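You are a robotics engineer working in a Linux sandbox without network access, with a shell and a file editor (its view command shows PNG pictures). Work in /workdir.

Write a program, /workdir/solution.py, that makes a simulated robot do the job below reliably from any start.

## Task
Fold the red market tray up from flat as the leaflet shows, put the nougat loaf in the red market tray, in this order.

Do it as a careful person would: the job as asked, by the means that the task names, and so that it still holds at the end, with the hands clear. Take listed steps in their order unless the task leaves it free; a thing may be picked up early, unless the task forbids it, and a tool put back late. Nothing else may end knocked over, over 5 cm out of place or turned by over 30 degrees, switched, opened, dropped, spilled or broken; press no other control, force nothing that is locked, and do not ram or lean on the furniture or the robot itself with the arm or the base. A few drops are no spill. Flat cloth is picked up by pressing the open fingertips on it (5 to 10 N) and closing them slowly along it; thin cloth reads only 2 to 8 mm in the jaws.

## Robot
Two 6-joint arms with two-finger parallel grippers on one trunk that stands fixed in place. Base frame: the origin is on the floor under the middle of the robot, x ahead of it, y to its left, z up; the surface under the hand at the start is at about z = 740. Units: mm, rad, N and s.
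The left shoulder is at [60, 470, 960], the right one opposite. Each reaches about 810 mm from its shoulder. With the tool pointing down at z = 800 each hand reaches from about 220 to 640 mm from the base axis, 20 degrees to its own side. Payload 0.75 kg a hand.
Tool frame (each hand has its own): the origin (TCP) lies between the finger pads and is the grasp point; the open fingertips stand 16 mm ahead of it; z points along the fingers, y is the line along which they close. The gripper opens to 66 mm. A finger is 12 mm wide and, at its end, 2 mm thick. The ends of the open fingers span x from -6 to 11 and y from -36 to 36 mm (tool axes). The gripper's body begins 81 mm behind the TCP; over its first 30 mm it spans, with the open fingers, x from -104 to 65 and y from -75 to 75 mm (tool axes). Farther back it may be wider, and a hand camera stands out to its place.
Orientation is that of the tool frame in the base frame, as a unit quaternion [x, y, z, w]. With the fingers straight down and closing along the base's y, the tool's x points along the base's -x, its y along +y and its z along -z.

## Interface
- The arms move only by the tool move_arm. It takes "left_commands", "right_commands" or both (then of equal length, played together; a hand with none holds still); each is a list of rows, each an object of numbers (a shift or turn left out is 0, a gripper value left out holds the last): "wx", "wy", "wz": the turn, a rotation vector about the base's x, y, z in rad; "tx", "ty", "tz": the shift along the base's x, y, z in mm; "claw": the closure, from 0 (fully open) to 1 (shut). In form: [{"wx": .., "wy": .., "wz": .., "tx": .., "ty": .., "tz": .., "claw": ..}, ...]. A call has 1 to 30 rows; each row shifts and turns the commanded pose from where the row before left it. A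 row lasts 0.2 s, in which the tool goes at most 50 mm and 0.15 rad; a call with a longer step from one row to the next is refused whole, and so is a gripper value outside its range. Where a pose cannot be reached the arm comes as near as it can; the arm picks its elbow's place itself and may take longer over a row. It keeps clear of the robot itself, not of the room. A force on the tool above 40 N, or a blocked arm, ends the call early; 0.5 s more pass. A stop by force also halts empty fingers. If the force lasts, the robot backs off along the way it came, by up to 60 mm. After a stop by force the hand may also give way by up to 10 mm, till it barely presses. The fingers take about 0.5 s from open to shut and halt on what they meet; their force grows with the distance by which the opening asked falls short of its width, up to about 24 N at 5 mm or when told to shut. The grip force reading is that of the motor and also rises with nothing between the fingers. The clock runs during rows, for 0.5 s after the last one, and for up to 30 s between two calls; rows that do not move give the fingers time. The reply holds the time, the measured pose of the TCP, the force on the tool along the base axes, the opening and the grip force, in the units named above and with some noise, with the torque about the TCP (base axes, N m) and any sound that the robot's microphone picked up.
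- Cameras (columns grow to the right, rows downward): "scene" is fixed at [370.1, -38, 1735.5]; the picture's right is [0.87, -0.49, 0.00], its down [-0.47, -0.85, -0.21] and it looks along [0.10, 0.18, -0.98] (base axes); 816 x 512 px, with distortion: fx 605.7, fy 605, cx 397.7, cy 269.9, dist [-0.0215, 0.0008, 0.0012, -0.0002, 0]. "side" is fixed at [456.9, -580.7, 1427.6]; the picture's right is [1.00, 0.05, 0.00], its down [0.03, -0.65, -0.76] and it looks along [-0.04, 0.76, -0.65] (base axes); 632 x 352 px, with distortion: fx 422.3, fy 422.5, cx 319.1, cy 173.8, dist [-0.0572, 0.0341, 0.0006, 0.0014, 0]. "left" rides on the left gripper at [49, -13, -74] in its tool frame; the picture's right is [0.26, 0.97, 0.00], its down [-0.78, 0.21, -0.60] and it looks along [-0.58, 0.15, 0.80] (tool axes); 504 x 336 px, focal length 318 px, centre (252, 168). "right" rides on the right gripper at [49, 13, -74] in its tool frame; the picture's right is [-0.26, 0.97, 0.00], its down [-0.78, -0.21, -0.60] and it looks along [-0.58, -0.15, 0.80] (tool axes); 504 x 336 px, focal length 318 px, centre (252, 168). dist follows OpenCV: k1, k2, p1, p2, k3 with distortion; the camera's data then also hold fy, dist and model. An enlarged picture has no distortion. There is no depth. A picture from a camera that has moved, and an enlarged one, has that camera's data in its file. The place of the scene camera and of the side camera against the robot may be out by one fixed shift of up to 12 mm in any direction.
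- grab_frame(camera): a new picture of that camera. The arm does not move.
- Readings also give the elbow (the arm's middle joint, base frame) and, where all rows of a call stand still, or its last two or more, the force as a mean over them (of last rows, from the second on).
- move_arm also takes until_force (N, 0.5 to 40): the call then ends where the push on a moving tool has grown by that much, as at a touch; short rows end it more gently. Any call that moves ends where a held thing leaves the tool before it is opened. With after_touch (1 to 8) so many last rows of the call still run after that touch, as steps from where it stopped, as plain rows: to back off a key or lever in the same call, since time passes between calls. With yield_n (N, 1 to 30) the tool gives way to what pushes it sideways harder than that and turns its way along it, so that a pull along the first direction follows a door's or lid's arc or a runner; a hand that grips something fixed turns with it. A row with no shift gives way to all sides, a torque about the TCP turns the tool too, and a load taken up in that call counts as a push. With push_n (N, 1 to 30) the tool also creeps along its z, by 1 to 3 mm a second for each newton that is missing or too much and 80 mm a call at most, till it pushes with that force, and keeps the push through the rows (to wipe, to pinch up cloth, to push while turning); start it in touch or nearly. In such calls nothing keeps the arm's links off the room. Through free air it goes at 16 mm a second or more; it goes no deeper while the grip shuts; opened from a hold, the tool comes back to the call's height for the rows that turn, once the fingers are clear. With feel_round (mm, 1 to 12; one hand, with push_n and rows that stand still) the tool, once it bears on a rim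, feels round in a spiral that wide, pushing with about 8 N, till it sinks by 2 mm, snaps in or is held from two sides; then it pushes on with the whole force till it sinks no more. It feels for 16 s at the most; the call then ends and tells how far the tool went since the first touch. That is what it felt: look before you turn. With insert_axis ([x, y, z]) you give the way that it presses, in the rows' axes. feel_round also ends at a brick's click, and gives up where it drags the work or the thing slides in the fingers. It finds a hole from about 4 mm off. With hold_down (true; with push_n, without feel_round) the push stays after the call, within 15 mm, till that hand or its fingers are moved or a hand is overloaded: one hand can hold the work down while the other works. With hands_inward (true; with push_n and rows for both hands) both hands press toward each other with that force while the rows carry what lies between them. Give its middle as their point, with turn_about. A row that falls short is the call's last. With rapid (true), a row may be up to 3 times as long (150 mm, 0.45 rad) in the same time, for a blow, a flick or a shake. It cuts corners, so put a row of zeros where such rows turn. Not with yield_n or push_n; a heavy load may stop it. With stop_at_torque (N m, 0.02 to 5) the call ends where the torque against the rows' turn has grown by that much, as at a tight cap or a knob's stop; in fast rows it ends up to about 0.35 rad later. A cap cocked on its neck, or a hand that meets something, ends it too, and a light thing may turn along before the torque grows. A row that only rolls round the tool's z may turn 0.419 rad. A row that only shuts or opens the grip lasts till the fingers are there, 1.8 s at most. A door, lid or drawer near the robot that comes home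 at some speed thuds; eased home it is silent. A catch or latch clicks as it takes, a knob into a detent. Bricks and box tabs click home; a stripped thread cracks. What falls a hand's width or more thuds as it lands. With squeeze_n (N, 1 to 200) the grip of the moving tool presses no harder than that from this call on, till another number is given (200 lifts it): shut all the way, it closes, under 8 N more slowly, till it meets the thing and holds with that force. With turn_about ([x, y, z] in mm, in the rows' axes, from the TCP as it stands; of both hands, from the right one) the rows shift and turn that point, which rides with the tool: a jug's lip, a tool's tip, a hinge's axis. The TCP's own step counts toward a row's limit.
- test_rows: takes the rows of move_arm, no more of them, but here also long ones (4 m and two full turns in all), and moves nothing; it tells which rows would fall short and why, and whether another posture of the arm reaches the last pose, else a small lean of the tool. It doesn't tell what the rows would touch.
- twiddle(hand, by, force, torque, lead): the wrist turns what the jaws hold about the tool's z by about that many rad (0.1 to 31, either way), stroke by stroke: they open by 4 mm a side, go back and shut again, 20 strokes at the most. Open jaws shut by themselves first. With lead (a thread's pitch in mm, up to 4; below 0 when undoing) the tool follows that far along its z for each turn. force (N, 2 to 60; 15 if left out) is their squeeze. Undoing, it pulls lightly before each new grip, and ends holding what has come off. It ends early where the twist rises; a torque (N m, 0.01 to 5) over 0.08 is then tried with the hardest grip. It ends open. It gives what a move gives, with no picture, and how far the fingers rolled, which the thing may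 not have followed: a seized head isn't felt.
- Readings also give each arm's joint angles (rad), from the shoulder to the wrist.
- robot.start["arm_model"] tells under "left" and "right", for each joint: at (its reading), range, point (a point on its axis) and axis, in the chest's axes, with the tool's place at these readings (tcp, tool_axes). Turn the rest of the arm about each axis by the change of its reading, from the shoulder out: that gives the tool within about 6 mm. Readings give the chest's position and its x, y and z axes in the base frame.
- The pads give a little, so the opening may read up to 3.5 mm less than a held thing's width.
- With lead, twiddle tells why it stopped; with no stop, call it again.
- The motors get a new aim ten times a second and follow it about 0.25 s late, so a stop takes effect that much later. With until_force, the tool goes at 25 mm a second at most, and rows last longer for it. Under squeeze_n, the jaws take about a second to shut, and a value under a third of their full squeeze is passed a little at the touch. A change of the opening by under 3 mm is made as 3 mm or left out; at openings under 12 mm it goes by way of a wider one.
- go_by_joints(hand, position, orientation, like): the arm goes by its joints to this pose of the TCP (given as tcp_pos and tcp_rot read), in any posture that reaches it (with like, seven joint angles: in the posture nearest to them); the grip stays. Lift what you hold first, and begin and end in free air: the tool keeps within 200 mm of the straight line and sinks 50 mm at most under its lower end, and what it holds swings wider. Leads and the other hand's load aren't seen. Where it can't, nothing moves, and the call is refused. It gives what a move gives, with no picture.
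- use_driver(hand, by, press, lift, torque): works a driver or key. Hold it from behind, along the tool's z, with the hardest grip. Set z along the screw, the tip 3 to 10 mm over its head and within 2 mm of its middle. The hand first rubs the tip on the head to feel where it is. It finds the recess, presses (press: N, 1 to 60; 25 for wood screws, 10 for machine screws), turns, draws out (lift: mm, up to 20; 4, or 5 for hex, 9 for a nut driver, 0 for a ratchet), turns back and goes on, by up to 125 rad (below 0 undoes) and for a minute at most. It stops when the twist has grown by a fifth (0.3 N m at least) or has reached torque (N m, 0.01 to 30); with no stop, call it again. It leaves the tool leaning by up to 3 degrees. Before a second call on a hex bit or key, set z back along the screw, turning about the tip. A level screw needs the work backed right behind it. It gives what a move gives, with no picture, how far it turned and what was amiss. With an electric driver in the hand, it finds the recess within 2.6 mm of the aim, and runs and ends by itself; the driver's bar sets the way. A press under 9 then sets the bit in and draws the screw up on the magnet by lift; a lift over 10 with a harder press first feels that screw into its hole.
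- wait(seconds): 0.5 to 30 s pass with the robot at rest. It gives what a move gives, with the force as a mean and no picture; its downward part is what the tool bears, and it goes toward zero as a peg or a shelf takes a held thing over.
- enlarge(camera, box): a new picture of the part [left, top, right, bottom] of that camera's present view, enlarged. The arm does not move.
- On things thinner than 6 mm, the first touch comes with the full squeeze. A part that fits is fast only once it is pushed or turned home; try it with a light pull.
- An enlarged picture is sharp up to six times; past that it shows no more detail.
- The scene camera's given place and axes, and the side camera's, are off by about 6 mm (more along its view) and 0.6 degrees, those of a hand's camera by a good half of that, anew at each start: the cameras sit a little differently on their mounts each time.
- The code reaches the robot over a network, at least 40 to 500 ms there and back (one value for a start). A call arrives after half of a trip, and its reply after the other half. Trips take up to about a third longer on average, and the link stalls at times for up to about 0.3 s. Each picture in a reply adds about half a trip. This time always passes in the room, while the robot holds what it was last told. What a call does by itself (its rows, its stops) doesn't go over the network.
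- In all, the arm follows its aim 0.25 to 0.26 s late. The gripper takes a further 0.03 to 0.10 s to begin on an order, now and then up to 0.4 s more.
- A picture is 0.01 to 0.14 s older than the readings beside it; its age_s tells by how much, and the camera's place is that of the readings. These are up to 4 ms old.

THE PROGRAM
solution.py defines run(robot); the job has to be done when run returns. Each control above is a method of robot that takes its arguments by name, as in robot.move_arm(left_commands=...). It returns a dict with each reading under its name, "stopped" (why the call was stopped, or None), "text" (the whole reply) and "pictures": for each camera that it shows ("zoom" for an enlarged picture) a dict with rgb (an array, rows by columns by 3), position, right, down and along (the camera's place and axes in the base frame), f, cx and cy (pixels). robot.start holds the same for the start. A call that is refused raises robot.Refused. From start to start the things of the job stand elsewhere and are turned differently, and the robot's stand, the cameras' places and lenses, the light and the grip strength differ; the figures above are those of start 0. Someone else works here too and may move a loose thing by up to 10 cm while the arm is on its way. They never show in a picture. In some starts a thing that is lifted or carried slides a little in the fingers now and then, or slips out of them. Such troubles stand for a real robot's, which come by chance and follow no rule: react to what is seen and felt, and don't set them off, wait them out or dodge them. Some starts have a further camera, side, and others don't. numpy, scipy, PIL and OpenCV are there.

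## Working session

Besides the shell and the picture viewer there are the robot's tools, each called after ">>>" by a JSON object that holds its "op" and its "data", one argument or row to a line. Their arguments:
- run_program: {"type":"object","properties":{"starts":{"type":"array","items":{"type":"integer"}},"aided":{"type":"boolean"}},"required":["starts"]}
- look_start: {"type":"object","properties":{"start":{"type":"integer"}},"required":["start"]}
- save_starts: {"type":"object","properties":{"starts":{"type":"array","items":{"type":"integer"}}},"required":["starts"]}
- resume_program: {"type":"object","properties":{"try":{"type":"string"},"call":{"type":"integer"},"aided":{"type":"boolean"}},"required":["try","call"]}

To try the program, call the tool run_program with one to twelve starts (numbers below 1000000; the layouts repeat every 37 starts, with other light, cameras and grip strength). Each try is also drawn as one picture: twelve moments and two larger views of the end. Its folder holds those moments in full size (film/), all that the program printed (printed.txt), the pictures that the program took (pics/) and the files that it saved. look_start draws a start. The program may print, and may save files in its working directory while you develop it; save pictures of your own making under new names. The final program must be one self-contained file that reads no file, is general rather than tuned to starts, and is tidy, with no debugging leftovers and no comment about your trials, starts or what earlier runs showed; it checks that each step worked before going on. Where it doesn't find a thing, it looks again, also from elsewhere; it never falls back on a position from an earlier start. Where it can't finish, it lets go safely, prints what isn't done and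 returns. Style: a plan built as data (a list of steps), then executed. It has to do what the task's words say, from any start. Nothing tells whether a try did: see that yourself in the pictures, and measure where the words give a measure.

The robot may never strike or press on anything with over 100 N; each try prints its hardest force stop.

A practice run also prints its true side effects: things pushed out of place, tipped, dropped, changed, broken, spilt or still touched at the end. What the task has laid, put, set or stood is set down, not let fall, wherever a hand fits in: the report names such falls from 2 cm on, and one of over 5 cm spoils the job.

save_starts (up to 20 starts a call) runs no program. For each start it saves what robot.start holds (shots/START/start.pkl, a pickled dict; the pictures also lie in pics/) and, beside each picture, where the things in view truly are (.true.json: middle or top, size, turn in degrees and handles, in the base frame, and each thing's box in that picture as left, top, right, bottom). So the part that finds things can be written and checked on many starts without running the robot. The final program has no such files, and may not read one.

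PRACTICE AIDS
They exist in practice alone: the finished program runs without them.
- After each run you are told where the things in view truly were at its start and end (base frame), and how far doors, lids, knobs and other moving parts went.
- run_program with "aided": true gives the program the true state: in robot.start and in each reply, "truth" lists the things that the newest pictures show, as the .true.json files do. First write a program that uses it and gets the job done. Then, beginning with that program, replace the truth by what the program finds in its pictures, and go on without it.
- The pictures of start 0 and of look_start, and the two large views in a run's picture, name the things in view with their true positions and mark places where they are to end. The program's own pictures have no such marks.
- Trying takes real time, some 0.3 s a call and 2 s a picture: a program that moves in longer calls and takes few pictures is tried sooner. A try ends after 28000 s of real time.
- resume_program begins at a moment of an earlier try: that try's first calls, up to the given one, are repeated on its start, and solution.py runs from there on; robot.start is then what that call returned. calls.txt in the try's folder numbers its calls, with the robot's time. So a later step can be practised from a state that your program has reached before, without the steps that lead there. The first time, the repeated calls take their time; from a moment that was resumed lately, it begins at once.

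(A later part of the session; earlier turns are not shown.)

>>> {"op": "run_program", "data": {
  "starts": [1132,1170,1210,1248,1287,1325,1364,1402,1440,1479,1480,1522],
  "aided": true
}}

```text
start 1132: the program ran to its end; ended at 1275 s after 439 calls; force stops 0; side effects: none; picture: runs/081_start1132/film.png
truly, at the start (base frame, mm): red market tray middle [465.0, 173.0, 741.0], turned 98.0 degrees; nougat loaf middle [566.0, -189.0, 757.0], turned -109.0 degrees; red market tray inside top [461.0, 172.0, 742.0], turned 98.0 degrees; red market tray right wall top middle [445.0, 312.0, 741.0], turned to -0.0 degrees (shut 90.0, open 0.0); red market tray right outer wall middle [448.0, 286.0, 741.0], turned to 0.0 degrees (shut 90.0, open 0.0); red market tray right inner wall middle [441.0, 337.0, 741.0], turned to -0.0 degrees (shut 90.0, open 0.0); red market tray right back ear middle [376.0, 271.0, 741.0], turned to 0.0 degrees (shut 90.0, open 0.0); red market tray right front ear middle [522.0, 293.0, 741.0], turned to 0.0 degrees (shut 90.0, open 0.0); red market tray back wall middle [390.0, 162.0, 741.0], turned to -0.0 degrees (shut 90.0, open 0.0); red market tray front wall middle [540.0, 184.0, 741.0], turned to -0.0 degrees (shut 90.0, open 0.0); red market tray left back ear middle [408.0, 52.0, 741.0], turned to 0.0 degrees (shut 90.0, open 0.0); red market tray left outer wall middle [482.0, 60.0, 741.0], turned to 0.0 degrees (shut 90.0, open 0.0); red market tray left front ear middle [555.0, 74.0, 741.0], turned to -0.0 degrees (shut 90.0, open 0.0); red market tray left wall top middle [486.0, 34.0, 741.0], turned to -0.0 degrees (shut 90.0, open 0.0); red market tray left inner wall middle [490.0, 9.0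, 741.0], turned to -0.0 degrees (shut 90.0, open 0.0); leaflet middle [783.0, 114.0, 873.0], turned -76.0 degrees
truly, at the end (base frame, mm): red market tray middle [397.0, -49.0, 741.0], turned 89.0 degrees; nougat loaf middle [398.0, -50.0, 759.0], turned -91.0 degrees; red market tray inside top [393.0, -49.0, 742.0], turned 89.0 degrees; red market tray left wall top middle [395.0, -138.0, 788.0], turned to 92.1 degrees (shut 90.0, open 0.0); red market tray left back ear middle [366.0, -137.0, 763.0], turned to 89.5 degrees (shut 90.0, open 0.0); red market tray left outer wall middle [395.0, -140.0, 765.0], turned to 89.4 degrees (shut 90.0, open 0.0); red market tray left inner wall middle [396.0, -135.0, 765.0], turned to 87.9 degrees (shut 90.0, open 0.0); red market tray left front ear middle [425.0, -138.0, 763.0], turned to 89.4 degrees (shut 90.0, open 0.0); red market tray back wall middle [345.0, -48.0, 764.0], turned to 90.5 degrees (shut 90.0, open 0.0); red market tray right wall top middle [399.0, 40.0, 788.0], turned to 88.1 degrees (shut 90.0, open 0.0); red market tray right back ear middle [369.0, 40.0, 763.0], turned to 89.4 degrees (shut 90.0, open 0.0); red market tray right outer wall middle [399.0, 42.0, 765.0], turned to 89.4 degrees (shut 90.0, open 0.0)
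truly, parts that move: red market tray right wall top turns from 90 (shut) to 0 (open) degrees: -0 at the start, -0 to 128.6 on the way, 88.1 at the end; red market tray right outer wall turns from 90 (shut) to 0 (open) degrees: 0 at the start, -4.9 to 90.6 on the way, 89.4 at the end; red market tray right inner wall turns from 90 (shut) to 0 (open) degrees: -0 at the start, -0 to 117.4 on the way, 91 at the end; red market tray right back ear turns from 90 (shut) to 0 (open) degrees: 0 at the start, 0 to 144.9 on the way, 89.4 at the end; red market tray right front ear turns from 90 (shut) to 0 (open) degrees: 0 at the start, 0 to 143.9 on the way, 89.4 at the end; red market tray back wall turns from 90 (shut) to 0 (open) degrees: -0 at the start, -0.2 to 130.3 on the way, 90.5 at the end; red market tray front wall turns from 90 (shut) to 0 (open) degrees: -0 at the start, -0.2 to 131.9 on the way, 89.3 at the end; red market tray left back ear turns from 90 (shut) to 0 (open) degrees: 0 at the start, -1.1 to 145.3 on the way, 89.5 at the end
finished @397,-48/89 w+=93 e++=87 e-+=90 w-=90 e+-=90 e--=90 o+=88 t+=65 i+=95 o-=90 t-=82 i-=94

start 1170: the program ran to its end; ended at 1200 s after 449 calls; force stops 0; side effects: none; picture: runs/081_start1170/film.png
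truly, at the start (base frame, mm): red market tray middle [411.0, 105.0, 741.0], turned 61.0 degrees; nougat loaf middle [424.0, -120.0, 757.0], turned -1.0 degrees; red market tray inside top [408.0, 107.0, 742.0], turned 61.0 degrees; red market tray left inner wall middle [330.0, -39.0, 741.0], turned to -0.0 degrees (shut 90.0, open 0.0); red market tray left wall top middle [342.0, -17.0, 741.0], turned to -0.0 degrees (shut 90.0, open 0.0); red market tray left outer wall middle [355.0, 6.0, 741.0], turned to 0.0 degrees (shut 90.0, open 0.0); red market tray left front ear middle [421.0, -27.0, 741.0], turned to -0.0 degrees (shut 90.0, open 0.0); red market tray back wall middle [345.0, 143.0, 741.0], turned to -0.0 degrees (shut 90.0, open 0.0); red market tray left back ear middle [292.0, 45.0, 741.0], turned to 0.0 degrees (shut 90.0, open 0.0); red market tray right back ear middle [401.0, 238.0, 741.0], turned to 0.0 degrees (shut 90.0, open 0.0); red market tray right outer wall middle [467.0, 205.0, 741.0], turned to 0.0 degrees (shut 90.0, open 0.0); red market tray front wall middle [477.0, 68.0, 741.0], turned to -0.0 degrees (shut 90.0, open 0.0); red market tray right wall top middle [480.0, 228.0, 741.0], turned to -0.0 degrees (shut 90.0, open 0.0); red market tray right inner wall middle [492.0, 250.0, 741.0], turned to -0.0 degrees (shut 90.0, open 0.0); red market tray right front ear middle [530.0, 166.0, 741.0], turned to 0.0 degrees (shut 90.0, open 0.0); leaflet middle [702.0, 156.0, 873.0], turned -93.0 degrees
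truly, at the end (base frame, mm): red market tray middle [386.0, -50.0, 741.0], turned 89.0 degrees; nougat loaf middle [387.0, -47.0, 759.0], turned 90.0 degrees; red market tray inside top [382.0, -50.0, 742.0], turned 89.0 degrees; red market tray left wall top middle [385.0, -138.0, 788.0], turned to 95.6 degrees (shut 90.0, open 0.0); red market tray left back ear middle [355.0, -138.0, 763.0], turned to 89.5 degrees (shut 90.0, open 0.0); red market tray left outer wall middle [385.0, -141.0, 765.0], turned to 89.5 degrees (shut 90.0, open 0.0); red market tray left inner wall middle [385.0, -136.0, 764.0], turned to 84.5 degrees (shut 90.0, open 0.0); red market tray left front ear middle [415.0, -139.0, 763.0], turned to 89.4 degrees (shut 90.0, open 0.0); red market tray back wall middle [334.0, -49.0, 764.0], turned to 90.6 degrees (shut 90.0, open 0.0); red market tray right wall top middle [387.0, 39.0, 788.0], turned to 87.9 degrees (shut 90.0, open 0.0); red market tray right back ear middle [357.0, 39.0, 763.0], turned to 89.5 degrees (shut 90.0, open 0.0); red market tray right outer wall middle [387.0, 41.0, 765.0], turned to 89.4 degrees (shut 90.0, open 0.0); red market tray right inner wall middle [387.0, 36.0, 765.0], turned to 91.6 degrees (shut 90.0, open 0.0); red market tray front wall middle [438.0, -50.0, 764.0], turned to 89.2 degrees (shut 90.0, open 0.0)
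truly, parts that move: red market tray left inner wall turns from 90 (shut) to 0 (open) degrees: -0 at the start, -0.8 to 107.8 on the way, 84.5 at the end; red market tray left wall top turns from 90 (shut) to 0 (open) degrees: -0 at the start, -1.8 to 143.2 on the way, 95.6 at the end; red market tray left outer wall turns from 90 (shut) to 0 (open) degrees: 0 at the start, -10.7 to 90.6 on the way, 89.5 at the end; red market tray left front ear turns from 90 (shut) to 0 (open) degrees: -0 at the start, -1.1 to 145.6 on the way, 89.4 at the end; red market tray back wall turns from 90 (shut) to 0 (open) degrees: -0 at the start, -0.1 to 130.3 on the way, 90.6 at the end; red market tray left back ear turns from 90 (shut) to 0 (open) degrees: 0 at the start, -1.4 to 142.6 on the way, 89.5 at the end; red market tray right back ear turns from 90 (shut) to 0 (open) degrees: 0 at the start, 0 to 139.6 on the way, 89.5 at the end; red market tray right outer wall turns from 90 (shut) to 0 (open) degrees: 0 at the start, -5.8 to 90.7 on the way, 89.4 at the end
finished @385,-47/90 w+=93 e++=87 e-+=89 w-=91 e+-=90 e--=90 o+=88 t+=65 i+=95 o-=89 t-=80 i-=94

start 1210: the program ran to its end; ended at 1281 s after 440 calls; force stops 0; side effects: none; picture: runs/081_start1210/film.png
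truly, at the start (base frame, mm): red market tray middle [432.0, 226.0, 741.0], turned -97.0 degrees; nougat loaf middle [450.0, -135.0, 757.0], turned -28.0 degrees; red market tray inside top [436.0, 225.0, 742.0], turned -97.0 degrees; red market tray right inner wall middle [410.0, 61.0, 741.0], turned to -0.0 degrees (shut 90.0, open 0.0); red market tray right wall top middle [414.0, 86.0, 741.0], turned to -0.0 degrees (shut 90.0, open 0.0); red market tray left front ear middle [373.0, 345.0, 741.0], turned to -0.0 degrees (shut 90.0, open 0.0); red market tray front wall middle [357.0, 235.0, 741.0], turned to -0.0 degrees (shut 90.0, open 0.0); red market tray right front ear middle [344.0, 125.0, 741.0], turned to 0.0 degrees (shut 90.0, open 0.0); red market tray right outer wall middle [417.0, 112.0, 741.0], turned to 0.0 degrees (shut 90.0, open 0.0); red market tray left outer wall middle [447.0, 339.0, 741.0], turned to 0.0 degrees (shut 90.0, open 0.0); red market tray left wall top middle [450.0, 365.0, 741.0], turned to -0.0 degrees (shut 90.0, open 0.0); red market tray left inner wall middle [453.0, 390.0, 741.0], turned to -0.0 degrees (shut 90.0, open 0.0); red market tray right back ear middle [491.0, 106.0, 741.0], turned to 0.0 degrees (shut 90.0, open 0.0); red market tray left back ear middle [520.0, 326.0, 741.0], turned to 0.0 degrees (shut 90.0, open 0.0); red market tray back wall middle [507.0, 216.0, 741.0], turned to -0.0 degrees (shut 90.0, open 0.0)
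truly, at the end (base frame, mm): red market tray middle [378.0, -57.0, 741.0], turned -91.0 degrees; nougat loaf middle [379.0, -54.0, 759.0], turned -91.0 degrees; red market tray inside top [382.0, -57.0, 742.0], turned -91.0 degrees; red market tray right wall top middle [376.0, -146.0, 788.0], turned to 91.1 degrees (shut 90.0, open 0.0); red market tray right front ear middle [346.0, -145.0, 763.0], turned to 89.4 degrees (shut 90.0, open 0.0); red market tray right outer wall middle [376.0, -148.0, 765.0], turned to 89.4 degrees (shut 90.0, open 0.0); red market tray right inner wall middle [376.0, -143.0, 765.0], turned to 88.0 degrees (shut 90.0, open 0.0); red market tray right back ear middle [406.0, -147.0, 763.0], turned to 89.4 degrees (shut 90.0, open 0.0); red market tray front wall middle [326.0, -56.0, 765.0], turned to 90.1 degrees (shut 90.0, open 0.0); red market tray left wall top middle [380.0, 31.0, 788.0], turned to 87.0 degrees (shut 90.0, open 0.0); red market tray left front ear middle [350.0, 32.0, 763.0], turned to 89.4 degrees (shut 90.0, open 0.0); red market tray back wall middle [430.0, -59.0, 764.0], turned to 89.2 degrees (shut 90.0, open 0.0); red market tray left outer wall middle [380.0, 34.0, 765.0], turned to 89.4 degrees (shut 90.0, open 0.0); red market tray left inner wall middle [380.0, 28.0, 765.0], turned to 92.2 degrees (shut 90.0, open 0.0)
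truly, parts that move: red market tray right inner wall turns from 90 (shut) to 0 (open) degrees: -0 at the start, -0.8 to 107.5 on the way, 88 at the end; red market tray right wall top turns from 90 (shut) to 0 (open) degrees: -0 at the start, -1.8 to 138.2 on the way, 91.1 at the end; red market tray left front ear turns from 90 (shut) to 0 (open) degrees: -0 at the start, -0 to 144.6 on the way, 89.4 at the end; red market tray front wall turns from 90 (shut) to 0 (open) degrees: -0 at the start, -0.2 to 130 on the way, 90.1 at the end; red market tray right front ear turns from 90 (shut) to 0 (open) degrees: 0 at the start, -0.9 to 141.8 on the way, 89.4 at the end; red market tray right outer wall turns from 90 (shut) to 0 (open) degrees: 0 at the start, -12 to 90.6 on the way, 89.4 at the end; red market tray left outer wall turns from 90 (shut) to 0 (open) degrees: 0 at the start, -4.4 to 90.6 on the way, 89.4 at the end; red market tray left wall top turns from 90 (shut) to 0 (open) degrees: -0 at the start, -0.1 to 107.3 on the way, 87 at the end
finished @382,-50/90 w+=91 e++=89 e-+=90 w-=91 e+-=87 e--=88 o+=89 t+=66 i+=95 o-=88 t-=82 i-=94

start 1248: the program ran to its end; ended at 1173 s after 445 calls; force stops 0; side effects: none; picture: runs/081_start1248/film.png
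truly, at the start (base frame, mm): red market tray middle [411.0, 106.0, 741.0], turned -105.0 degrees; nougat loaf middle [494.0, -146.0, 757.0], turned 50.0 degrees; red market tray inside top [415.0, 105.0, 742.0], turned -105.0 degrees; red market tray right inner wall middle [368.0, -54.0, 741.0], turned to -0.0 degrees (shut 90.0, open 0.0); red market tray right wall top middle [375.0, -29.0, 741.0], turned to -0.0 degrees (shut 90.0, open 0.0); red market tray right outer wall middle [381.0, -4.0, 741.0], turned to 0.0 degrees (shut 90.0, open 0.0); red market tray right front ear middle [311.0, 19.0, 741.0], turned to 0.0 degrees (shut 90.0, open 0.0); red market tray left front ear middle [368.0, 232.0, 741.0], turned to -0.0 degrees (shut 90.0, open 0.0); red market tray right back ear middle [454.0, -20.0, 741.0], turned to 0.0 degrees (shut 90.0, open 0.0); red market tray left outer wall middle [441.0, 217.0, 741.0], turned to 0.0 degrees (shut 90.0, open 0.0); red market tray left wall top middle [447.0, 242.0, 741.0], turned to -0.0 degrees (shut 90.0, open 0.0); red market tray front wall middle [338.0, 126.0, 741.0], turned to -0.0 degrees (shut 90.0, open 0.0); red market tray left inner wall middle [454.0, 266.0, 741.0], turned to -0.0 degrees (shut 90.0, open 0.0); red market tray left back ear middle [511.0, 194.0, 741.0], turned to 0.0 degrees (shut 90.0, open 0.0); red market tray back wall middle [484.0, 87.0, 741.0], turned to -0.0 degrees (shut 90.0, open 0.0); leaflet middle [684.0, 239.0, 873.0], turned -90.0 degrees
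truly, at the end (base frame, mm): red market tray middle [389.0, -51.0, 741.0], turned -93.0 degrees; nougat loaf middle [389.0, -50.0, 759.0], turned 87.0 degrees; red market tray inside top [393.0, -51.0, 742.0], turned -93.0 degrees; red market tray right wall top middle [384.0, -139.0, 788.0], turned to 94.2 degrees (shut 90.0, open 0.0); red market tray right front ear middle [355.0, -138.0, 763.0], turned to 89.5 degrees (shut 90.0, open 0.0); red market tray right outer wall middle [384.0, -142.0, 765.0], turned to 89.5 degrees (shut 90.0, open 0.0); red market tray right inner wall middle [384.0, -137.0, 765.0], turned to 85.9 degrees (shut 90.0, open 0.0); red market tray right back ear middle [414.0, -141.0, 763.0], turned to 89.4 degrees (shut 90.0, open 0.0); red market tray front wall middle [337.0, -48.0, 764.0], turned to 90.5 degrees (shut 90.0, open 0.0); red market tray left wall top middle [394.0, 38.0, 788.0], turned to 88.4 degrees (shut 90.0, open 0.0); leaflet middle [684.0, 239.0, 873.0], turned -90.0 degrees; red market tray left front ear middle [364.0, 39.0, 763.0], turned to 89.4 degrees (shut 90.0, open 0.0); red market tray left outer wall middle [394.0, 40.0, 765.0], turned to 89.4 degrees (shut 90.0, open 0.0)
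truly, parts that move: red market tray right inner wall turns from 90 (shut) to 0 (open) degrees: -0 at the start, -1.1 to 104.8 on the way, 85.9 at the end; red market tray right wall top turns from 90 (shut) to 0 (open) degrees: -0 at the start, -2 to 138.8 on the way, 94.2 at the end; red market tray right outer wall turns from 90 (shut) to 0 (open) degrees: 0 at the start, -10.6 to 90.6 on the way, 89.5 at the end; red market tray right front ear turns from 90 (shut) to 0 (open) degrees: 0 at the start, -1.5 to 143 on the way, 89.5 at the end; red market tray left front ear turns from 90 (shut) to 0 (open) degrees: -0 at the start, -0 to 143.1 on the way, 89.4 at the end; red market tray right back ear turns from 90 (shut) to 0 (open) degrees: 0 at the start, -0.8 to 145.8 on the way, 89.4 at the end; red market tray left outer wall turns from 90 (shut) to 0 (open) degrees: 0 at the start, -5.6 to 90.6 on the way, 89.4 at the end; red market tray left wall top turns from 90 (shut) to 0 (open) degrees: -0 at the start, -0 to 117.9 on the way, 88.4 at the end
finished @392,-45/88 w+=91 e++=87 e-+=90 w-=91 e+-=87 e--=87 o+=91 t+=64 i+=95 o-=88 t-=73 i-=94

start 1287: the program ran to its end; ended at 1272 s after 462 calls; force stops 0; side effects: none; picture: runs/081_start1287/film.png
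truly, at the start (base frame, mm): red market tray middle [362.0, 38.0, 741.0], turned 42.0 degrees; nougat loaf middle [421.0, -206.0, 757.0], turned 105.0 degrees; red market tray inside top [359.0, 41.0, 742.0], turned 42.0 degrees; red market tray right back ear middle [395.0, 167.0, 741.0], turned to 0.0 degrees (shut 90.0, open 0.0); red market tray right outer wall middle [447.0, 114.0, 741.0], turned to 0.0 degrees (shut 90.0, open 0.0); red market tray right wall top middle [467.0, 131.0, 741.0], turned to -0.0 degrees (shut 90.0, open 0.0); red market tray back wall middle [312.0, 94.0, 741.0], turned to -0.0 degrees (shut 90.0, open 0.0); red market tray right inner wall middle [485.0, 148.0, 741.0], turned to -0.0 degrees (shut 90.0, open 0.0); red market tray right front ear middle [494.0, 56.0, 741.0], turned to 0.0 degrees (shut 90.0, open 0.0); red market tray front wall middle [412.0, -18.0, 741.0], turned to -0.0 degrees (shut 90.0, open 0.0); red market tray left back ear middle [230.0, 20.0, 741.0], turned to 0.0 degrees (shut 90.0, open 0.0); red market tray left outer wall middle [276.0, -38.0, 741.0], turned to 0.0 degrees (shut 90.0, open 0.0); red market tray left front ear middle [328.0, -91.0, 741.0], turned to -0.0 degrees (shut 90.0, open 0.0); red market tray left wall top middle [257.0, -55.0, 741.0], turned to -0.0 degrees (shut 90.0, open 0.0); red market tray left inner wall middle [238.0, -72.0, 741.0], turned to -0.0 degrees (shut 90.0, open 0.0); leaflet middle [733.0, 133.0, 873.0], turned -103.0 degrees
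truly, at the end (base frame, mm): red market tray middle [382.0, -21.0, 741.0], turned 88.0 degrees; nougat loaf middle [380.0, -16.0, 759.0], turned -91.0 degrees; red market tray inside top [378.0, -21.0, 742.0], turned 88.0 degrees; red market tray left wall top middle [379.0, -109.0, 788.0], turned to 94.3 degrees (shut 90.0, open 0.0); red market tray left back ear middle [349.0, -108.0, 763.0], turned to 89.5 degrees (shut 90.0, open 0.0); red market tray left outer wall middle [379.0, -112.0, 765.0], turned to 89.5 degrees (shut 90.0, open 0.0); red market tray left inner wall middle [379.0, -107.0, 765.0], turned to 85.7 degrees (shut 90.0, open 0.0); red market tray left front ear middle [409.0, -110.0, 763.0], turned to 89.4 degrees (shut 90.0, open 0.0); red market tray right wall top middle [385.0, 68.0, 788.0], turned to 88.6 degrees (shut 90.0, open 0.0); red market tray right back ear middle [356.0, 69.0, 763.0], turned to 89.5 degrees (shut 90.0, open 0.0); red market tray right outer wall middle [385.0, 70.0, 765.0], turned to 89.4 degrees (shut 90.0, open 0.0); red market tray right inner wall middle [385.0, 65.0, 765.0], turned to 90.8 degrees (shut 90.0, open 0.0); red market tray right front ear middle [415.0, 67.0, 763.0], turned to 89.4 degrees (shut 90.0, open 0.0)
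truly, parts that move: red market tray right back ear turns from 90 (shut) to 0 (open) degrees: 0 at the start, 0 to 142 on the way, 89.5 at the end; red market tray right outer wall turns from 90 (shut) to 0 (open) degrees: 0 at the start, -3.6 to 90.6 on the way, 89.4 at the end; red market tray right wall top turns from 90 (shut) to 0 (open) degrees: -0 at the start, -0 to 149.2 on the way, 88.6 at the end; red market tray back wall turns from 90 (shut) to 0 (open) degrees: -0 at the start, -0.2 to 130.3 on the way, 90.8 at the end; red market tray right inner wall turns from 90 (shut) to 0 (open) degrees: -0 at the start, -0 to 117 on the way, 90.8 at the end; red market tray right front ear turns from 90 (shut) to 0 (open) degrees: 0 at the start, 0 to 144.1 on the way, 89.4 at the end; red market tray front wall turns from 90 (shut) to 0 (open) degrees: -0 at the start, -0.2 to 131.8 on the way, 89.2 at the end; red market tray left back ear turns from 90 (shut) to 0 (open) degrees: 0 at the start, -1.4 to 143.1 on the way, 89.5 at the end
finished @389,-14/89 w+=92 e++=89 e-+=90 w-=91 e+-=90 e--=90 o+=89 t+=64 i+=95 o-=89 t-=83 i-=94

start 1325: the program ran to its end; ended at 1165 s after 434 calls; force stops 0; side effects: none; picture: runs/081_start1325/film.png
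truly, at the start (base frame, mm): red market tray middle [476.0, 214.0, 741.0], turned 108.0 degrees; nougat loaf middle [420.0, -169.0, 757.0], turned 17.0 degrees; red market tray inside top [472.0, 213.0, 742.0], turned 108.0 degrees; red market tray right inner wall middle [425.0, 372.0, 741.0], turned to -0.0 degrees (shut 90.0, open 0.0); red market tray right wall top middle [433.0, 348.0, 741.0], turned to -0.0 degrees (shut 90.0, open 0.0); red market tray right outer wall middle [441.0, 323.0, 741.0], turned to 0.0 degrees (shut 90.0, open 0.0); red market tray right front ear middle [513.0, 342.0, 741.0], turned to 0.0 degrees (shut 90.0, open 0.0); red market tray left back ear middle [440.0, 86.0, 741.0], turned to 0.0 degrees (shut 90.0, open 0.0); red market tray right back ear middle [372.0, 297.0, 741.0], turned to 0.0 degrees (shut 90.0, open 0.0); red market tray left inner wall middle [527.0, 56.0, 741.0], turned to -0.0 degrees (shut 90.0, open 0.0); red market tray left wall top middle [519.0, 80.0, 741.0], turned to -0.0 degrees (shut 90.0, open 0.0); red market tray left outer wall middle [511.0, 105.0, 741.0], turned to 0.0 degrees (shut 90.0, open 0.0); red market tray front wall middle [548.0, 237.0, 741.0], turned to -0.0 degrees (shut 90.0, open 0.0); red market tray back wall middle [404.0, 191.0, 741.0], turned to -0.0 degrees (shut 90.0, open 0.0); leaflet middle [712.0, 254.0, 873.0], turned -79.0 degrees; red market tray left front ear middle [580.0, 131.0, 741.0], turned to -0.0 degrees (shut 90.0, open 0.0)
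truly, at the end (base frame, mm): red market tray middle [395.0, -58.0, 741.0], turned 89.0 degrees; nougat loaf middle [395.0, -64.0, 759.0], turned -91.0 degrees; red market tray inside top [391.0, -58.0, 742.0], turned 89.0 degrees; red market tray left wall top middle [394.0, -146.0, 788.0], turned to 91.0 degrees (shut 90.0, open 0.0); red market tray left back ear middle [364.0, -146.0, 763.0], turned to 89.5 degrees (shut 90.0, open 0.0); red market tray left outer wall middle [394.0, -149.0, 765.0], turned to 89.4 degrees (shut 90.0, open 0.0); red market tray left inner wall middle [394.0, -144.0, 765.0], turned to 88.9 degrees (shut 90.0, open 0.0); red market tray left front ear middle [424.0, -147.0, 763.0], turned to 89.4 degrees (shut 90.0, open 0.0); red market tray back wall middle [343.0, -57.0, 764.0], turned to 90.6 degrees (shut 90.0, open 0.0); red market tray right wall top middle [396.0, 31.0, 788.0], turned to 87.2 degrees (shut 90.0, open 0.0); red market tray front wall middle [447.0, -59.0, 764.0], turned to 89.3 degrees (shut 90.0, open 0.0); red market tray right back ear middle [367.0, 31.0, 763.0], turned to 89.4 degrees (shut 90.0, open 0.0); red market tray right outer wall middle [396.0, 33.0, 765.0], turned to 89.4 degrees (shut 90.0, open 0.0)
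truly, parts that move: red market tray right inner wall turns from 90 (shut) to 0 (open) degrees: -0 at the start, -0.2 to 118.9 on the way, 91.9 at the end; red market tray right wall top turns from 90 (shut) to 0 (open) degrees: -0 at the start, -0 to 118.4 on the way, 87.2 at the end; red market tray right outer wall turns from 90 (shut) to 0 (open) degrees: 0 at the start, -4.8 to 90.1 on the way, 89.4 at the end; red market tray right front ear turns from 90 (shut) to 0 (open) degrees: 0 at the start, 0 to 146.3 on the way, 89.4 at the end; red market tray left back ear turns from 90 (shut) to 0 (open) degrees: 0 at the start, -1 to 142.9 on the way, 89.5 at the end; red market tray right back ear turns from 90 (shut) to 0 (open) degrees: 0 at the start, 0 to 144.2 on the way, 89.4 at the end; red market tray left inner wall turns from 90 (shut) to 0 (open) degrees: -0 at the start, -0.8 to 89.5 on the way, 88.9 at the end; red market tray left wall top turns from 90 (shut) to 0 (open) degrees: -0 at the start, -1.8 to 141.1 on the way, 91 at the end
finished @399,-59/90 w+=93 e++=86 e-+=90 w-=90 e+-=85 e--=89 o+=85 t+=65 i+=95 o-=93 t-=70 i-=94

start 1364: the program ran to its end; ended at 1183 s after 441 calls; force stops 0; side effects: none; picture: runs/081_start1364/film.png
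truly, at the start (base frame, mm): red market tray middle [489.0, 109.0, 741.0], turned 91.0 degrees; nougat loaf middle [567.0, -191.0, 757.0], turned 57.0 degrees; red market tray inside top [485.0, 109.0, 742.0], turned 91.0 degrees; red market tray right back ear middle [413.0, 219.0, 741.0], turned to 0.0 degrees (shut 90.0, open 0.0); red market tray back wall middle [414.0, 108.0, 741.0], turned to -0.0 degrees (shut 90.0, open 0.0); red market tray right outer wall middle [487.0, 224.0, 741.0], turned to 0.0 degrees (shut 90.0, open 0.0); red market tray right wall top middle [487.0, 249.0, 741.0], turned to -0.0 degrees (shut 90.0, open 0.0); red market tray right inner wall middle [486.0, 275.0, 741.0], turned to -0.0 degrees (shut 90.0, open 0.0); red market tray right front ear middle [561.0, 221.0, 741.0], turned to 0.0 degrees (shut 90.0, open 0.0); red market tray left back ear middle [417.0, -3.0, 741.0], turned to 0.0 degrees (shut 90.0, open 0.0); red market tray front wall middle [565.0, 110.0, 741.0], turned to -0.0 degrees (shut 90.0, open 0.0); red market tray left inner wall middle [492.0, -56.0, 741.0], turned to -0.0 degrees (shut 90.0, open 0.0); red market tray left outer wall middle [491.0, -5.0, 741.0], turned to 0.0 degrees (shut 90.0, open 0.0); red market tray left wall top middle [492.0, -31.0, 741.0], turned to -0.0 degrees (shut 90.0, open 0.0); red market tray left front ear middle [565.0, 0.0, 741.0], turned to -0.0 degrees (shut 90.0, open 0.0)
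truly, at the end (base frame, mm): red market tray middle [396.0, -51.0, 741.0], turned 88.0 degrees; nougat loaf middle [396.0, -52.0, 759.0], turned 89.0 degrees; red market tray inside top [392.0, -51.0, 742.0], turned 88.0 degrees; red market tray left wall top middle [393.0, -140.0, 788.0], turned to 93.8 degrees (shut 90.0, open 0.0); red market tray left back ear middle [364.0, -139.0, 763.0], turned to 89.4 degrees (shut 90.0, open 0.0); red market tray left outer wall middle [393.0, -142.0, 765.0], turned to 89.4 degrees (shut 90.0, open 0.0); red market tray left inner wall middle [393.0, -137.0, 765.0], turned to 86.3 degrees (shut 90.0, open 0.0); red market tray left front ear middle [423.0, -141.0, 763.0], turned to 89.4 degrees (shut 90.0, open 0.0); red market tray back wall middle [344.0, -50.0, 765.0], turned to 89.9 degrees (shut 90.0, open 0.0); red market tray right wall top middle [398.0, 38.0, 788.0], turned to 87.9 degrees (shut 90.0, open 0.0); red market tray right back ear middle [369.0, 38.0, 763.0], turned to 89.4 degrees (shut 90.0, open 0.0); red market tray right outer wall middle [398.0, 40.0, 765.0], turned to 89.4 degrees (shut 90.0, open 0.0)
truly, parts that move: red market tray right back ear turns from 90 (shut) to 0 (open) degrees: 0 at the start, 0 to 142 on the way, 89.4 at the end; red market tray back wall turns from 90 (shut) to 0 (open) degrees: -0 at the start, -0.1 to 130.6 on the way, 89.9 at the end; red market tray right outer wall turns from 90 (shut) to 0 (open) degrees: 0 at the start, -4.9 to 90.6 on the way, 89.4 at the end; red market tray right wall top turns from 90 (shut) to 0 (open) degrees: -0 at the start, -0 to 115.7 on the way, 87.9 at the end; red market tray right inner wall turns from 90 (shut) to 0 (open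) degrees: -0 at the start, -0 to 119.9 on the way, 91.2 at the end; red market tray right front ear turns from 90 (shut) to 0 (open) degrees: 0 at the start, 0 to 144.3 on the way, 89.4 at the end; red market tray left back ear turns from 90 (shut) to 0 (open) degrees: 0 at the start, -1.2 to 143.8 on the way, 89.4 at the end; red market tray front wall turns from 90 (shut) to 0 (open) degrees: -0 at the start, -0.3 to 131.3 on the way, 89.2 at the end
finished @399,-46/89 w+=91 e++=86 e-+=90 w-=91 e+-=90 e--=90 o+=90 t+=65 i+=95 o-=88 t-=85 i-=94

start 1402: the program ran to its end; ended at 1295 s after 442 calls; force stops 0; side effects: none; picture: runs/081_start1402/film.png
truly, at the start (base frame, mm): red market tray middle [401.0, 69.0, 741.0], turned 48.0 degrees; nougat loaf middle [466.0, -238.0, 757.0], turned -103.0 degrees; red market tray inside top [398.0, 72.0, 742.0], turned 48.0 degrees; red market tray left front ear middle [381.0, -63.0, 741.0], turned to -0.0 degrees (shut 90.0, open 0.0); red market tray right back ear middle [420.0, 201.0, 741.0], turned to 0.0 degrees (shut 90.0, open 0.0); red market tray right outer wall middle [478.0, 154.0, 741.0], turned to 0.0 degrees (shut 90.0, open 0.0); red market tray left inner wall middle [290.0, -54.0, 741.0], turned to -0.0 degrees (shut 90.0, open 0.0); red market tray back wall middle [345.0, 120.0, 741.0], turned to -0.0 degrees (shut 90.0, open 0.0); red market tray right wall top middle [495.0, 173.0, 741.0], turned to -0.0 degrees (shut 90.0, open 0.0); red market tray left wall top middle [307.0, -35.0, 741.0], turned to -0.0 degrees (shut 90.0, open 0.0); red market tray right inner wall middle [512.0, 192.0, 741.0], turned to -0.0 degrees (shut 90.0, open 0.0); red market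 tray left outer wall middle [324.0, -16.0, 741.0], turned to 0.0 degrees (shut 90.0, open 0.0); red market tray front wall middle [457.0, 18.0, 741.0], turned to -0.0 degrees (shut 90.0, open 0.0); red market tray right front ear middle [530.0, 102.0, 741.0], turned to 0.0 degrees (shut 90.0, open 0.0); red market tray left back ear middle [272.0, 37.0, 741.0], turned to 0.0 degrees (shut 90.0, open 0.0); leaflet middle [721.0, 84.0, 873.0], turned -82.0 degrees
truly, at the end (base frame, mm): red market tray middle [391.0, -53.0, 741.0], turned 87.0 degrees; nougat loaf middle [391.0, -51.0, 759.0], turned -92.0 degrees; red market tray inside top [387.0, -53.0, 742.0], turned 87.0 degrees; red market tray left wall top middle [386.0, -141.0, 788.0], turned to 94.8 degrees (shut 90.0, open 0.0); red market tray left back ear middle [356.0, -140.0, 763.0], turned to 89.5 degrees (shut 90.0, open 0.0); red market tray left outer wall middle [386.0, -144.0, 765.0], turned to 89.5 degrees (shut 90.0, open 0.0); red market tray left inner wall middle [386.0, -139.0, 764.0], turned to 85.2 degrees (shut 90.0, open 0.0); red market tray left front ear middle [416.0, -143.0, 763.0], turned to 89.4 degrees (shut 90.0, open 0.0); red market tray back wall middle [339.0, -50.0, 765.0], turned to 90.1 degrees (shut 90.0, open 0.0); red market tray right wall top middle [396.0, 36.0, 788.0], turned to 88.1 degrees (shut 90.0, open 0.0); red market tray right back ear middle [366.0, 37.0, 763.0], turned to 89.4 degrees (shut 90.0, open 0.0); red market tray front wall middle [443.0, -56.0, 764.0], turned to 89.3 degrees (shut 90.0, open 0.0); red market tray right outer wall middle [396.0, 38.0, 765.0], turned to 89.4 degrees (shut 90.0, open 0.0)
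truly, parts that move: red market tray left front ear turns from 90 (shut) to 0 (open) degrees: -0 at the start, -0 to 144.9 on the way, 89.4 at the end; red market tray right back ear turns from 90 (shut) to 0 (open) degrees: 0 at the start, 0 to 141.8 on the way, 89.4 at the end; red market tray right outer wall turns from 90 (shut) to 0 (open) degrees: 0 at the start, -2.7 to 90.6 on the way, 89.4 at the end; red market tray left inner wall turns from 90 (shut) to 0 (open) degrees: -0 at the start, -1 to 101.8 on the way, 85.2 at the end; red market tray back wall turns from 90 (shut) to 0 (open) degrees: -0 at the start, -0.1 to 130.8 on the way, 90.1 at the end; red market tray right wall top turns from 90 (shut) to 0 (open) degrees: -0 at the start, -0 to 131.7 on the way, 88.1 at the end; red market tray left wall top turns from 90 (shut) to 0 (open) degrees: -0 at the start, -2.2 to 138.8 on the way, 94.8 at the end; red market tray right inner wall turns from 90 (shut) to 0 (open) degrees: -0 at the start, -0 to 106.6 on the way, 91 at the end
finished @391,-52/88 w+=88 e++=87 e-+=90 w-=90 e+-=87 e--=90 o+=88 t+=64 i+=95 o-=89 t-=77 i-=94

start 1440: the program ran to its end; ended at 1177 s after 463 calls; force stops 0; side effects: none; picture: runs/081_start1440/film.png
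truly, at the start (base frame, mm): red market tray middle [435.0, 42.0, 741.0], turned -107.0 degrees; nougat loaf middle [479.0, -307.0, 757.0], turned -102.0 degrees; red market tray inside top [439.0, 41.0, 742.0], turned -107.0 degrees; red market tray front wall middle [363.0, 64.0, 741.0], turned to -0.0 degrees (shut 90.0, open 0.0); red market tray right inner wall middle [387.0, -117.0, 741.0], turned to -0.0 degrees (shut 90.0, open 0.0); red market tray right wall top middle [395.0, -93.0, 741.0], turned to -0.0 degrees (shut 90.0, open 0.0); red market tray left front ear middle [396.0, 169.0, 741.0], turned to -0.0 degrees (shut 90.0, open 0.0); red market tray right outer wall middle [402.0, -68.0, 741.0], turned to 0.0 degrees (shut 90.0, open 0.0); red market tray right back ear middle [474.0, -86.0, 741.0], turned to 0.0 degrees (shut 90.0, open 0.0); red market tray right front ear middle [332.0, -43.0, 741.0], turned to 0.0 degrees (shut 90.0, open 0.0); red market tray left outer wall middle [468.0, 151.0, 741.0], turned to 0.0 degrees (shut 90.0, open 0.0); red market tray left wall top middle [476.0, 176.0, 741.0], turned to -0.0 degrees (shut 90.0, open 0.0); red market tray left inner wall middle [483.0, 200.0, 741.0], turned to -0.0 degrees (shut 90.0, open 0.0); red market tray back wall middle [508.0, 20.0, 741.0], turned to -0.0 degrees (shut 90.0, open 0.0); red market tray left back ear middle [538.0, 126.0, 741.0], turned to 0.0 degrees (shut 90.0, open 0.0); leaflet middle [719.0, 136.0, 873.0], turned -103.0 degrees
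truly, at the end (base frame, mm): red market tray middle [395.0, -15.0, 741.0], turned -91.0 degrees; nougat loaf middle [396.0, -19.0, 759.0], turned -91.0 degrees; red market tray inside top [399.0, -15.0, 742.0], turned -91.0 degrees; red market tray right wall top middle [393.0, -103.0, 788.0], turned to 89.4 degrees (shut 90.0, open 0.0); red market tray right front ear middle [364.0, -103.0, 763.0], turned to 89.4 degrees (shut 90.0, open 0.0); red market tray right outer wall middle [393.0, -106.0, 765.0], turned to 89.4 degrees (shut 90.0, open 0.0); red market tray right inner wall middle [393.0, -101.0, 765.0], turned to 90.7 degrees (shut 90.0, open 0.0); red market tray right back ear middle [423.0, -104.0, 763.0], turned to 89.4 degrees (shut 90.0, open 0.0); red market tray left wall top middle [397.0, 74.0, 788.0], turned to 87.6 degrees (shut 90.0, open 0.0); red market tray left front ear middle [368.0, 75.0, 763.0], turned to 89.4 degrees (shut 90.0, open 0.0); red market tray left outer wall middle [397.0, 76.0, 765.0], turned to 89.4 degrees (shut 90.0, open 0.0); red market tray left inner wall middle [397.0, 71.0, 765.0], turned to 91.5 degrees (shut 90.0, open 0.0); red market tray left back ear middle [427.0, 73.0, 763.0], turned to 89.4 degrees (shut 90.0, open 0.0)
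truly, parts that move: red market tray front wall turns from 90 (shut) to 0 (open) degrees: -0 at the start, -0 to 130.4 on the way, 90.5 at the end; red market tray right inner wall turns from 90 (shut) to 0 (open) degrees: -0 at the start, -1.5 to 106.4 on the way, 90.7 at the end; red market tray right wall top turns from 90 (shut) to 0 (open) degrees: -0 at the start, -2.7 to 144.3 on the way, 89.4 at the end; red market tray left front ear turns from 90 (shut) to 0 (open) degrees: -0 at the start, -0 to 144.7 on the way, 89.4 at the end; red market tray right outer wall turns from 90 (shut) to 0 (open) degrees: 0 at the start, -13.2 to 90.6 on the way, 89.4 at the end; red market tray right back ear turns from 90 (shut) to 0 (open) degrees: 0 at the start, -1 to 145.2 on the way, 89.4 at the end; red market tray right front ear turns from 90 (shut) to 0 (open) degrees: 0 at the start, -1 to 144 on the way, 89.4 at the end; red market tray left outer wall turns from 90 (shut) to 0 (open) degrees: 0 at the start, -4.9 to 90.6 on the way, 89.4 at the end
put the loaf in the tray: missed the loaf
finished @394,-20/90 w+=93 e++=90 e-+=89 w-=89 e+-=90 e--=90 o+=86 t+=65 i+=95 o-=92 t-=85 i-=94

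start 1479: the program ran to its end; ended at 1195 s after 447 calls; force stops 0; side effects: none; picture: runs/081_start1479/film.png
truly, at the start (base frame, mm): red market tray middle [424.0, 136.0, 741.0], turned -72.0 degrees; nougat loaf middle [554.0, -160.0, 757.0], turned 88.0 degrees; red market tray inside top [428.0, 138.0, 742.0], turned -72.0 degrees; red market tray left outer wall middle [389.0, 245.0, 741.0], turned to 0.0 degrees (shut 90.0, open 0.0); red market tray left front ear middle [320.0, 219.0, 741.0], turned to -0.0 degrees (shut 90.0, open 0.0); red market tray front wall middle [352.0, 113.0, 741.0], turned to -0.0 degrees (shut 90.0, open 0.0); red market tray left wall top middle [381.0, 270.0, 741.0], turned to -0.0 degrees (shut 90.0, open 0.0); red market tray right front ear middle [388.0, 8.0, 741.0], turned to 0.0 degrees (shut 90.0, open 0.0); red market tray left inner wall middle [374.0, 294.0, 741.0], turned to -0.0 degrees (shut 90.0, open 0.0); red market tray left back ear middle [461.0, 264.0, 741.0], turned to 0.0 degrees (shut 90.0, open 0.0); red market tray back wall middle [496.0, 160.0, 741.0], turned to -0.0 degrees (shut 90.0, open 0.0); red market tray right inner wall middle [475.0, -21.0, 741.0], turned to -0.0 degrees (shut 90.0, open 0.0); red market tray right wall top middle [467.0, 3.0, 741.0], turned to -0.0 degrees (shut 90.0, open 0.0); red market tray right outer wall middle [460.0, 27.0, 741.0], turned to 0.0 degrees (shut 90.0, open 0.0); red market tray right back ear middle [529.0, 54.0, 741.0], turned to 0.0 degrees (shut 90.0, open 0.0)
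truly, at the end (base frame, mm): red market tray middle [378.0, -51.0, 741.0], turned -90.0 degrees; nougat loaf middle [377.0, -54.0, 759.0], turned 91.0 degrees; red market tray inside top [382.0, -51.0, 742.0], turned -90.0 degrees; red market tray right wall top middle [379.0, -139.0, 788.0], turned to 92.8 degrees (shut 90.0, open 0.0); red market tray right front ear middle [349.0, -139.0, 763.0], turned to 89.5 degrees (shut 90.0, open 0.0); red market tray right outer wall middle [379.0, -142.0, 765.0], turned to 89.4 degrees (shut 90.0, open 0.0); red market tray right inner wall middle [379.0, -137.0, 765.0], turned to 87.2 degrees (shut 90.0, open 0.0); red market tray right back ear middle [409.0, -139.0, 763.0], turned to 89.4 degrees (shut 90.0, open 0.0); red market tray front wall middle [327.0, -51.0, 764.0], turned to 90.7 degrees (shut 90.0, open 0.0); red market tray left wall top middle [378.0, 38.0, 788.0], turned to 90.0 degrees (shut 90.0, open 0.0); red market tray left front ear middle [349.0, 38.0, 763.0], turned to 89.4 degrees (shut 90.0, open 0.0); red market tray left outer wall middle [378.0, 40.0, 765.0], turned to 89.4 degrees (shut 90.0, open 0.0); red market tray left inner wall middle [378.0, 35.0, 765.0], turned to 89.4 degrees (shut 90.0, open 0.0); red market tray back wall middle [431.0, -50.0, 764.0], turned to 89.2 degrees (shut 90.0, open 0.0)
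truly, parts that move: red market tray left outer wall turns from 90 (shut) to 0 (open) degrees: 0 at the start, -5.2 to 90.6 on the way, 89.4 at the end; red market tray left front ear turns from 90 (shut) to 0 (open) degrees: -0 at the start, -0 to 144 on the way, 89.4 at the end; red market tray front wall turns from 90 (shut) to 0 (open) degrees: -0 at the start, -0 to 130.1 on the way, 90.7 at the end; red market tray left wall top turns from 90 (shut) to 0 (open) degrees: -0 at the start, -0 to 139 on the way, 90 at the end; red market tray right front ear turns from 90 (shut) to 0 (open) degrees: 0 at the start, -1.1 to 141.2 on the way, 89.5 at the end; red market tray left inner wall turns from 90 (shut) to 0 (open) degrees: -0 at the start, -0.1 to 117.7 on the way, 89.4 at the end; red market tray left back ear turns from 90 (shut) to 0 (open) degrees: 0 at the start, 0 to 145.8 on the way, 89.4 at the end; red market tray back wall turns from 90 (shut) to 0 (open) degrees: -0 at the start, -0.2 to 131.9 on the way, 89.2 at the end
finished @383,-52/90 w+=92 e++=89 e-+=90 w-=90 e+-=90 e--=89 o+=86 t+=66 i+=95 o-=93 t-=85 i-=94

start 1480: the program ran to its end; ended at 1156 s after 428 calls; force stops 0; side effects: none; picture: runs/081_start1480/film.png
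truly, at the start (base frame, mm): red market tray middle [428.0, 219.0, 741.0], turned 83.0 degrees; nougat loaf middle [447.0, -132.0, 757.0], turned -13.0 degrees; red market tray inside top [424.0, 219.0, 742.0], turned 83.0 degrees; red market tray right outer wall middle [442.0, 332.0, 741.0], turned to 0.0 degrees (shut 90.0, open 0.0); red market tray right back ear middle [368.0, 338.0, 741.0], turned to 0.0 degrees (shut 90.0, open 0.0); red market tray right wall top middle [445.0, 358.0, 741.0], turned to -0.0 degrees (shut 90.0, open 0.0); red market tray right inner wall middle [448.0, 383.0, 741.0], turned to -0.0 degrees (shut 90.0, open 0.0); red market tray back wall middle [353.0, 228.0, 741.0], turned to -0.0 degrees (shut 90.0, open 0.0); red market tray right front ear middle [515.0, 320.0, 741.0], turned to 0.0 degrees (shut 90.0, open 0.0); red market tray front wall middle [503.0, 210.0, 741.0], turned to -0.0 degrees (shut 90.0, open 0.0); red market tray left back ear middle [341.0, 118.0, 741.0], turned to 0.0 degrees (shut 90.0, open 0.0); red market tray left outer wall middle [414.0, 105.0, 741.0], turned to 0.0 degrees (shut 90.0, open 0.0); red market tray left front ear middle [488.0, 100.0, 741.0], turned to -0.0 degrees (shut 90.0, open 0.0); red market tray left wall top middle [411.0, 80.0, 741.0], turned to -0.0 degrees (shut 90.0, open 0.0); red market tray left inner wall middle [408.0, 54.0, 741.0], turned to -0.0 degrees (shut 90.0, open 0.0); leaflet middle [796.0, 235.0, 873.0], turned -71.0 degrees
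truly, at the end (base frame, mm): red market tray middle [395.0, -49.0, 741.0], turned 90.0 degrees; nougat loaf middle [396.0, -51.0, 759.0], turned -90.0 degrees; red market tray inside top [391.0, -49.0, 742.0], turned 90.0 degrees; red market tray left wall top middle [395.0, -138.0, 788.0], turned to 94.6 degrees (shut 90.0, open 0.0); red market tray left back ear middle [366.0, -138.0, 762.0], turned to 89.5 degrees (shut 90.0, open 0.0); red market tray left outer wall middle [395.0, -140.0, 765.0], turned to 89.5 degrees (shut 90.0, open 0.0); red market tray left inner wall middle [395.0, -136.0, 764.0], turned to 85.4 degrees (shut 90.0, open 0.0); red market tray left front ear middle [425.0, -138.0, 763.0], turned to 89.4 degrees (shut 90.0, open 0.0); red market tray back wall middle [344.0, -49.0, 764.0], turned to 90.8 degrees (shut 90.0, open 0.0); red market tray right wall top middle [395.0, 39.0, 788.0], turned to 88.7 degrees (shut 90.0, open 0.0); red market tray right back ear middle [366.0, 39.0, 762.0], turned to 89.5 degrees (shut 90.0, open 0.0); red market tray right outer wall middle [395.0, 42.0, 765.0], turned to 89.4 degrees (shut 90.0, open 0.0)
truly, parts that move: red market tray right outer wall turns from 90 (shut) to 0 (open) degrees: 0 at the start, -4.1 to 90.6 on the way, 89.4 at the end; red market tray right back ear turns from 90 (shut) to 0 (open) degrees: 0 at the start, 0 to 143 on the way, 89.5 at the end; red market tray right wall top turns from 90 (shut) to 0 (open) degrees: -0 at the start, -0.2 to 125.2 on the way, 88.7 at the end; red market tray right inner wall turns from 90 (shut) to 0 (open) degrees: -0 at the start, -2.4 to 117.8 on the way, 90.4 at the end; red market tray back wall turns from 90 (shut) to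 0 (open) degrees: -0 at the start, -0.2 to 130.6 on the way, 90.8 at the end; red market tray right front ear turns from 90 (shut) to 0 (open) degrees: 0 at the start, 0 to 145.2 on the way, 89.4 at the end; red market tray front wall turns from 90 (shut) to 0 (open) degrees: -0 at the start, -0 to 131.1 on the way, 89.2 at the end; red market tray left back ear turns from 90 (shut) to 0 (open) degrees: 0 at the start, -0.7 to 145.8 on the way, 89.5 at the end
finished @397,-51/90 w+=92 e++=87 e-+=90 w-=90 e+-=87 e--=90 o+=88 t+=63 i+=95 o-=89 t-=80 i-=94

start 1522: the program ran to its end; ended at 1137 s after 435 calls; force stops 0; side effects: none; picture: runs/081_start1522/film.png
truly, at the start (base frame, mm): red market tray middle [321.0, 19.0, 741.0], turned -123.0 degrees; nougat loaf middle [466.0, -218.0, 757.0], turned 158.0 degrees; red market tray inside top [324.0, 17.0, 742.0], turned -123.0 degrees; red market tray left outer wall middle [383.0, 116.0, 741.0], turned to 0.0 degrees (shut 90.0, open 0.0); red market tray left front ear middle [319.0, 153.0, 741.0], turned to -0.0 degrees (shut 90.0, open 0.0); red market tray left wall top middle [397.0, 137.0, 741.0], turned to -0.0 degrees (shut 90.0, open 0.0); red market tray front wall middle [257.0, 60.0, 741.0], turned to -0.0 degrees (shut 90.0, open 0.0); red market tray left inner wall middle [411.0, 159.0, 741.0], turned to -0.0 degrees (shut 90.0, open 0.0); red market tray left back ear middle [443.0, 72.0, 741.0], turned to 0.0 degrees (shut 90.0, open 0.0); red market tray back wall middle [384.0, -22.0, 741.0], turned to -0.0 degrees (shut 90.0, open 0.0); red market tray right outer wall middle [259.0, -77.0, 741.0], turned to 0.0 degrees (shut 90.0, open 0.0); red market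 tray right front ear middle [199.0, -33.0, 741.0], turned to 0.0 degrees (shut 90.0, open 0.0); red market tray right back ear middle [323.0, -114.0, 741.0], turned to 0.0 degrees (shut 90.0, open 0.0); red market tray right wall top middle [245.0, -98.0, 741.0], turned to -0.0 degrees (shut 90.0, open 0.0); red market tray right inner wall middle [231.0, -120.0, 741.0], turned to -0.0 degrees (shut 90.0, open 0.0); leaflet middle [697.0, 30.0, 873.0], turned -99.0 degrees
truly, at the end (base frame, mm): red market tray middle [396.0, -49.0, 741.0], turned -92.0 degrees; nougat loaf middle [394.0, -51.0, 759.0], turned -91.0 degrees; red market tray inside top [400.0, -49.0, 742.0], turned -92.0 degrees; red market tray right wall top middle [393.0, -137.0, 788.0], turned to 90.9 degrees (shut 90.0, open 0.0); red market tray right front ear middle [363.0, -136.0, 763.0], turned to 89.5 degrees (shut 90.0, open 0.0); red market tray right outer wall middle [393.0, -140.0, 765.0], turned to 89.4 degrees (shut 90.0, open 0.0); red market tray right inner wall middle [393.0, -135.0, 765.0], turned to 89.1 degrees (shut 90.0, open 0.0); red market tray right back ear middle [423.0, -138.0, 763.0], turned to 89.4 degrees (shut 90.0, open 0.0); red market tray front wall middle [344.0, -47.0, 764.0], turned to 90.4 degrees (shut 90.0, open 0.0); red market tray left wall top middle [399.0, 40.0, 788.0], turned to 88.6 degrees (shut 90.0, open 0.0); red market tray left front ear middle [369.0, 41.0, 763.0], turned to 89.4 degrees (shut 90.0, open 0.0); red market tray left outer wall middle [399.0, 42.0, 765.0], turned to 89.4 degrees (shut 90.0, open 0.0)
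truly, parts that move: red market tray left outer wall turns from 90 (shut) to 0 (open) degrees: 0 at the start, -4.1 to 90.6 on the way, 89.4 at the end; red market tray left front ear turns from 90 (shut) to 0 (open) degrees: -0 at the start, -0 to 142.1 on the way, 89.4 at the end; red market tray left wall top turns from 90 (shut) to 0 (open) degrees: -0 at the start, -0 to 144.9 on the way, 88.6 at the end; red market tray front wall turns from 90 (shut) to 0 (open) degrees: -0 at the start, -0.1 to 130.7 on the way, 90.4 at the end; red market tray left inner wall turns from 90 (shut) to 0 (open) degrees: -0 at the start, -0 to 117.4 on the way, 90.5 at the end; red market tray left back ear turns from 90 (shut) to 0 (open) degrees: 0 at the start, 0 to 144.9 on the way, 89.4 at the end; red market tray back wall turns from 90 (shut) to 0 (open) degrees: -0 at the start, -0.1 to 131.4 on the way, 89.2 at the end; red market tray right outer wall turns from 90 (shut) to 0 (open) degrees: 0 at the start, -10.5 to 90.2 on the way, 89.4 at the end
finished @396,-49/89 w+=91 e++=90 e-+=90 w-=91 e+-=90 e--=90 o+=90 t+=65 i+=95 o-=88 t-=84 i-=94
```

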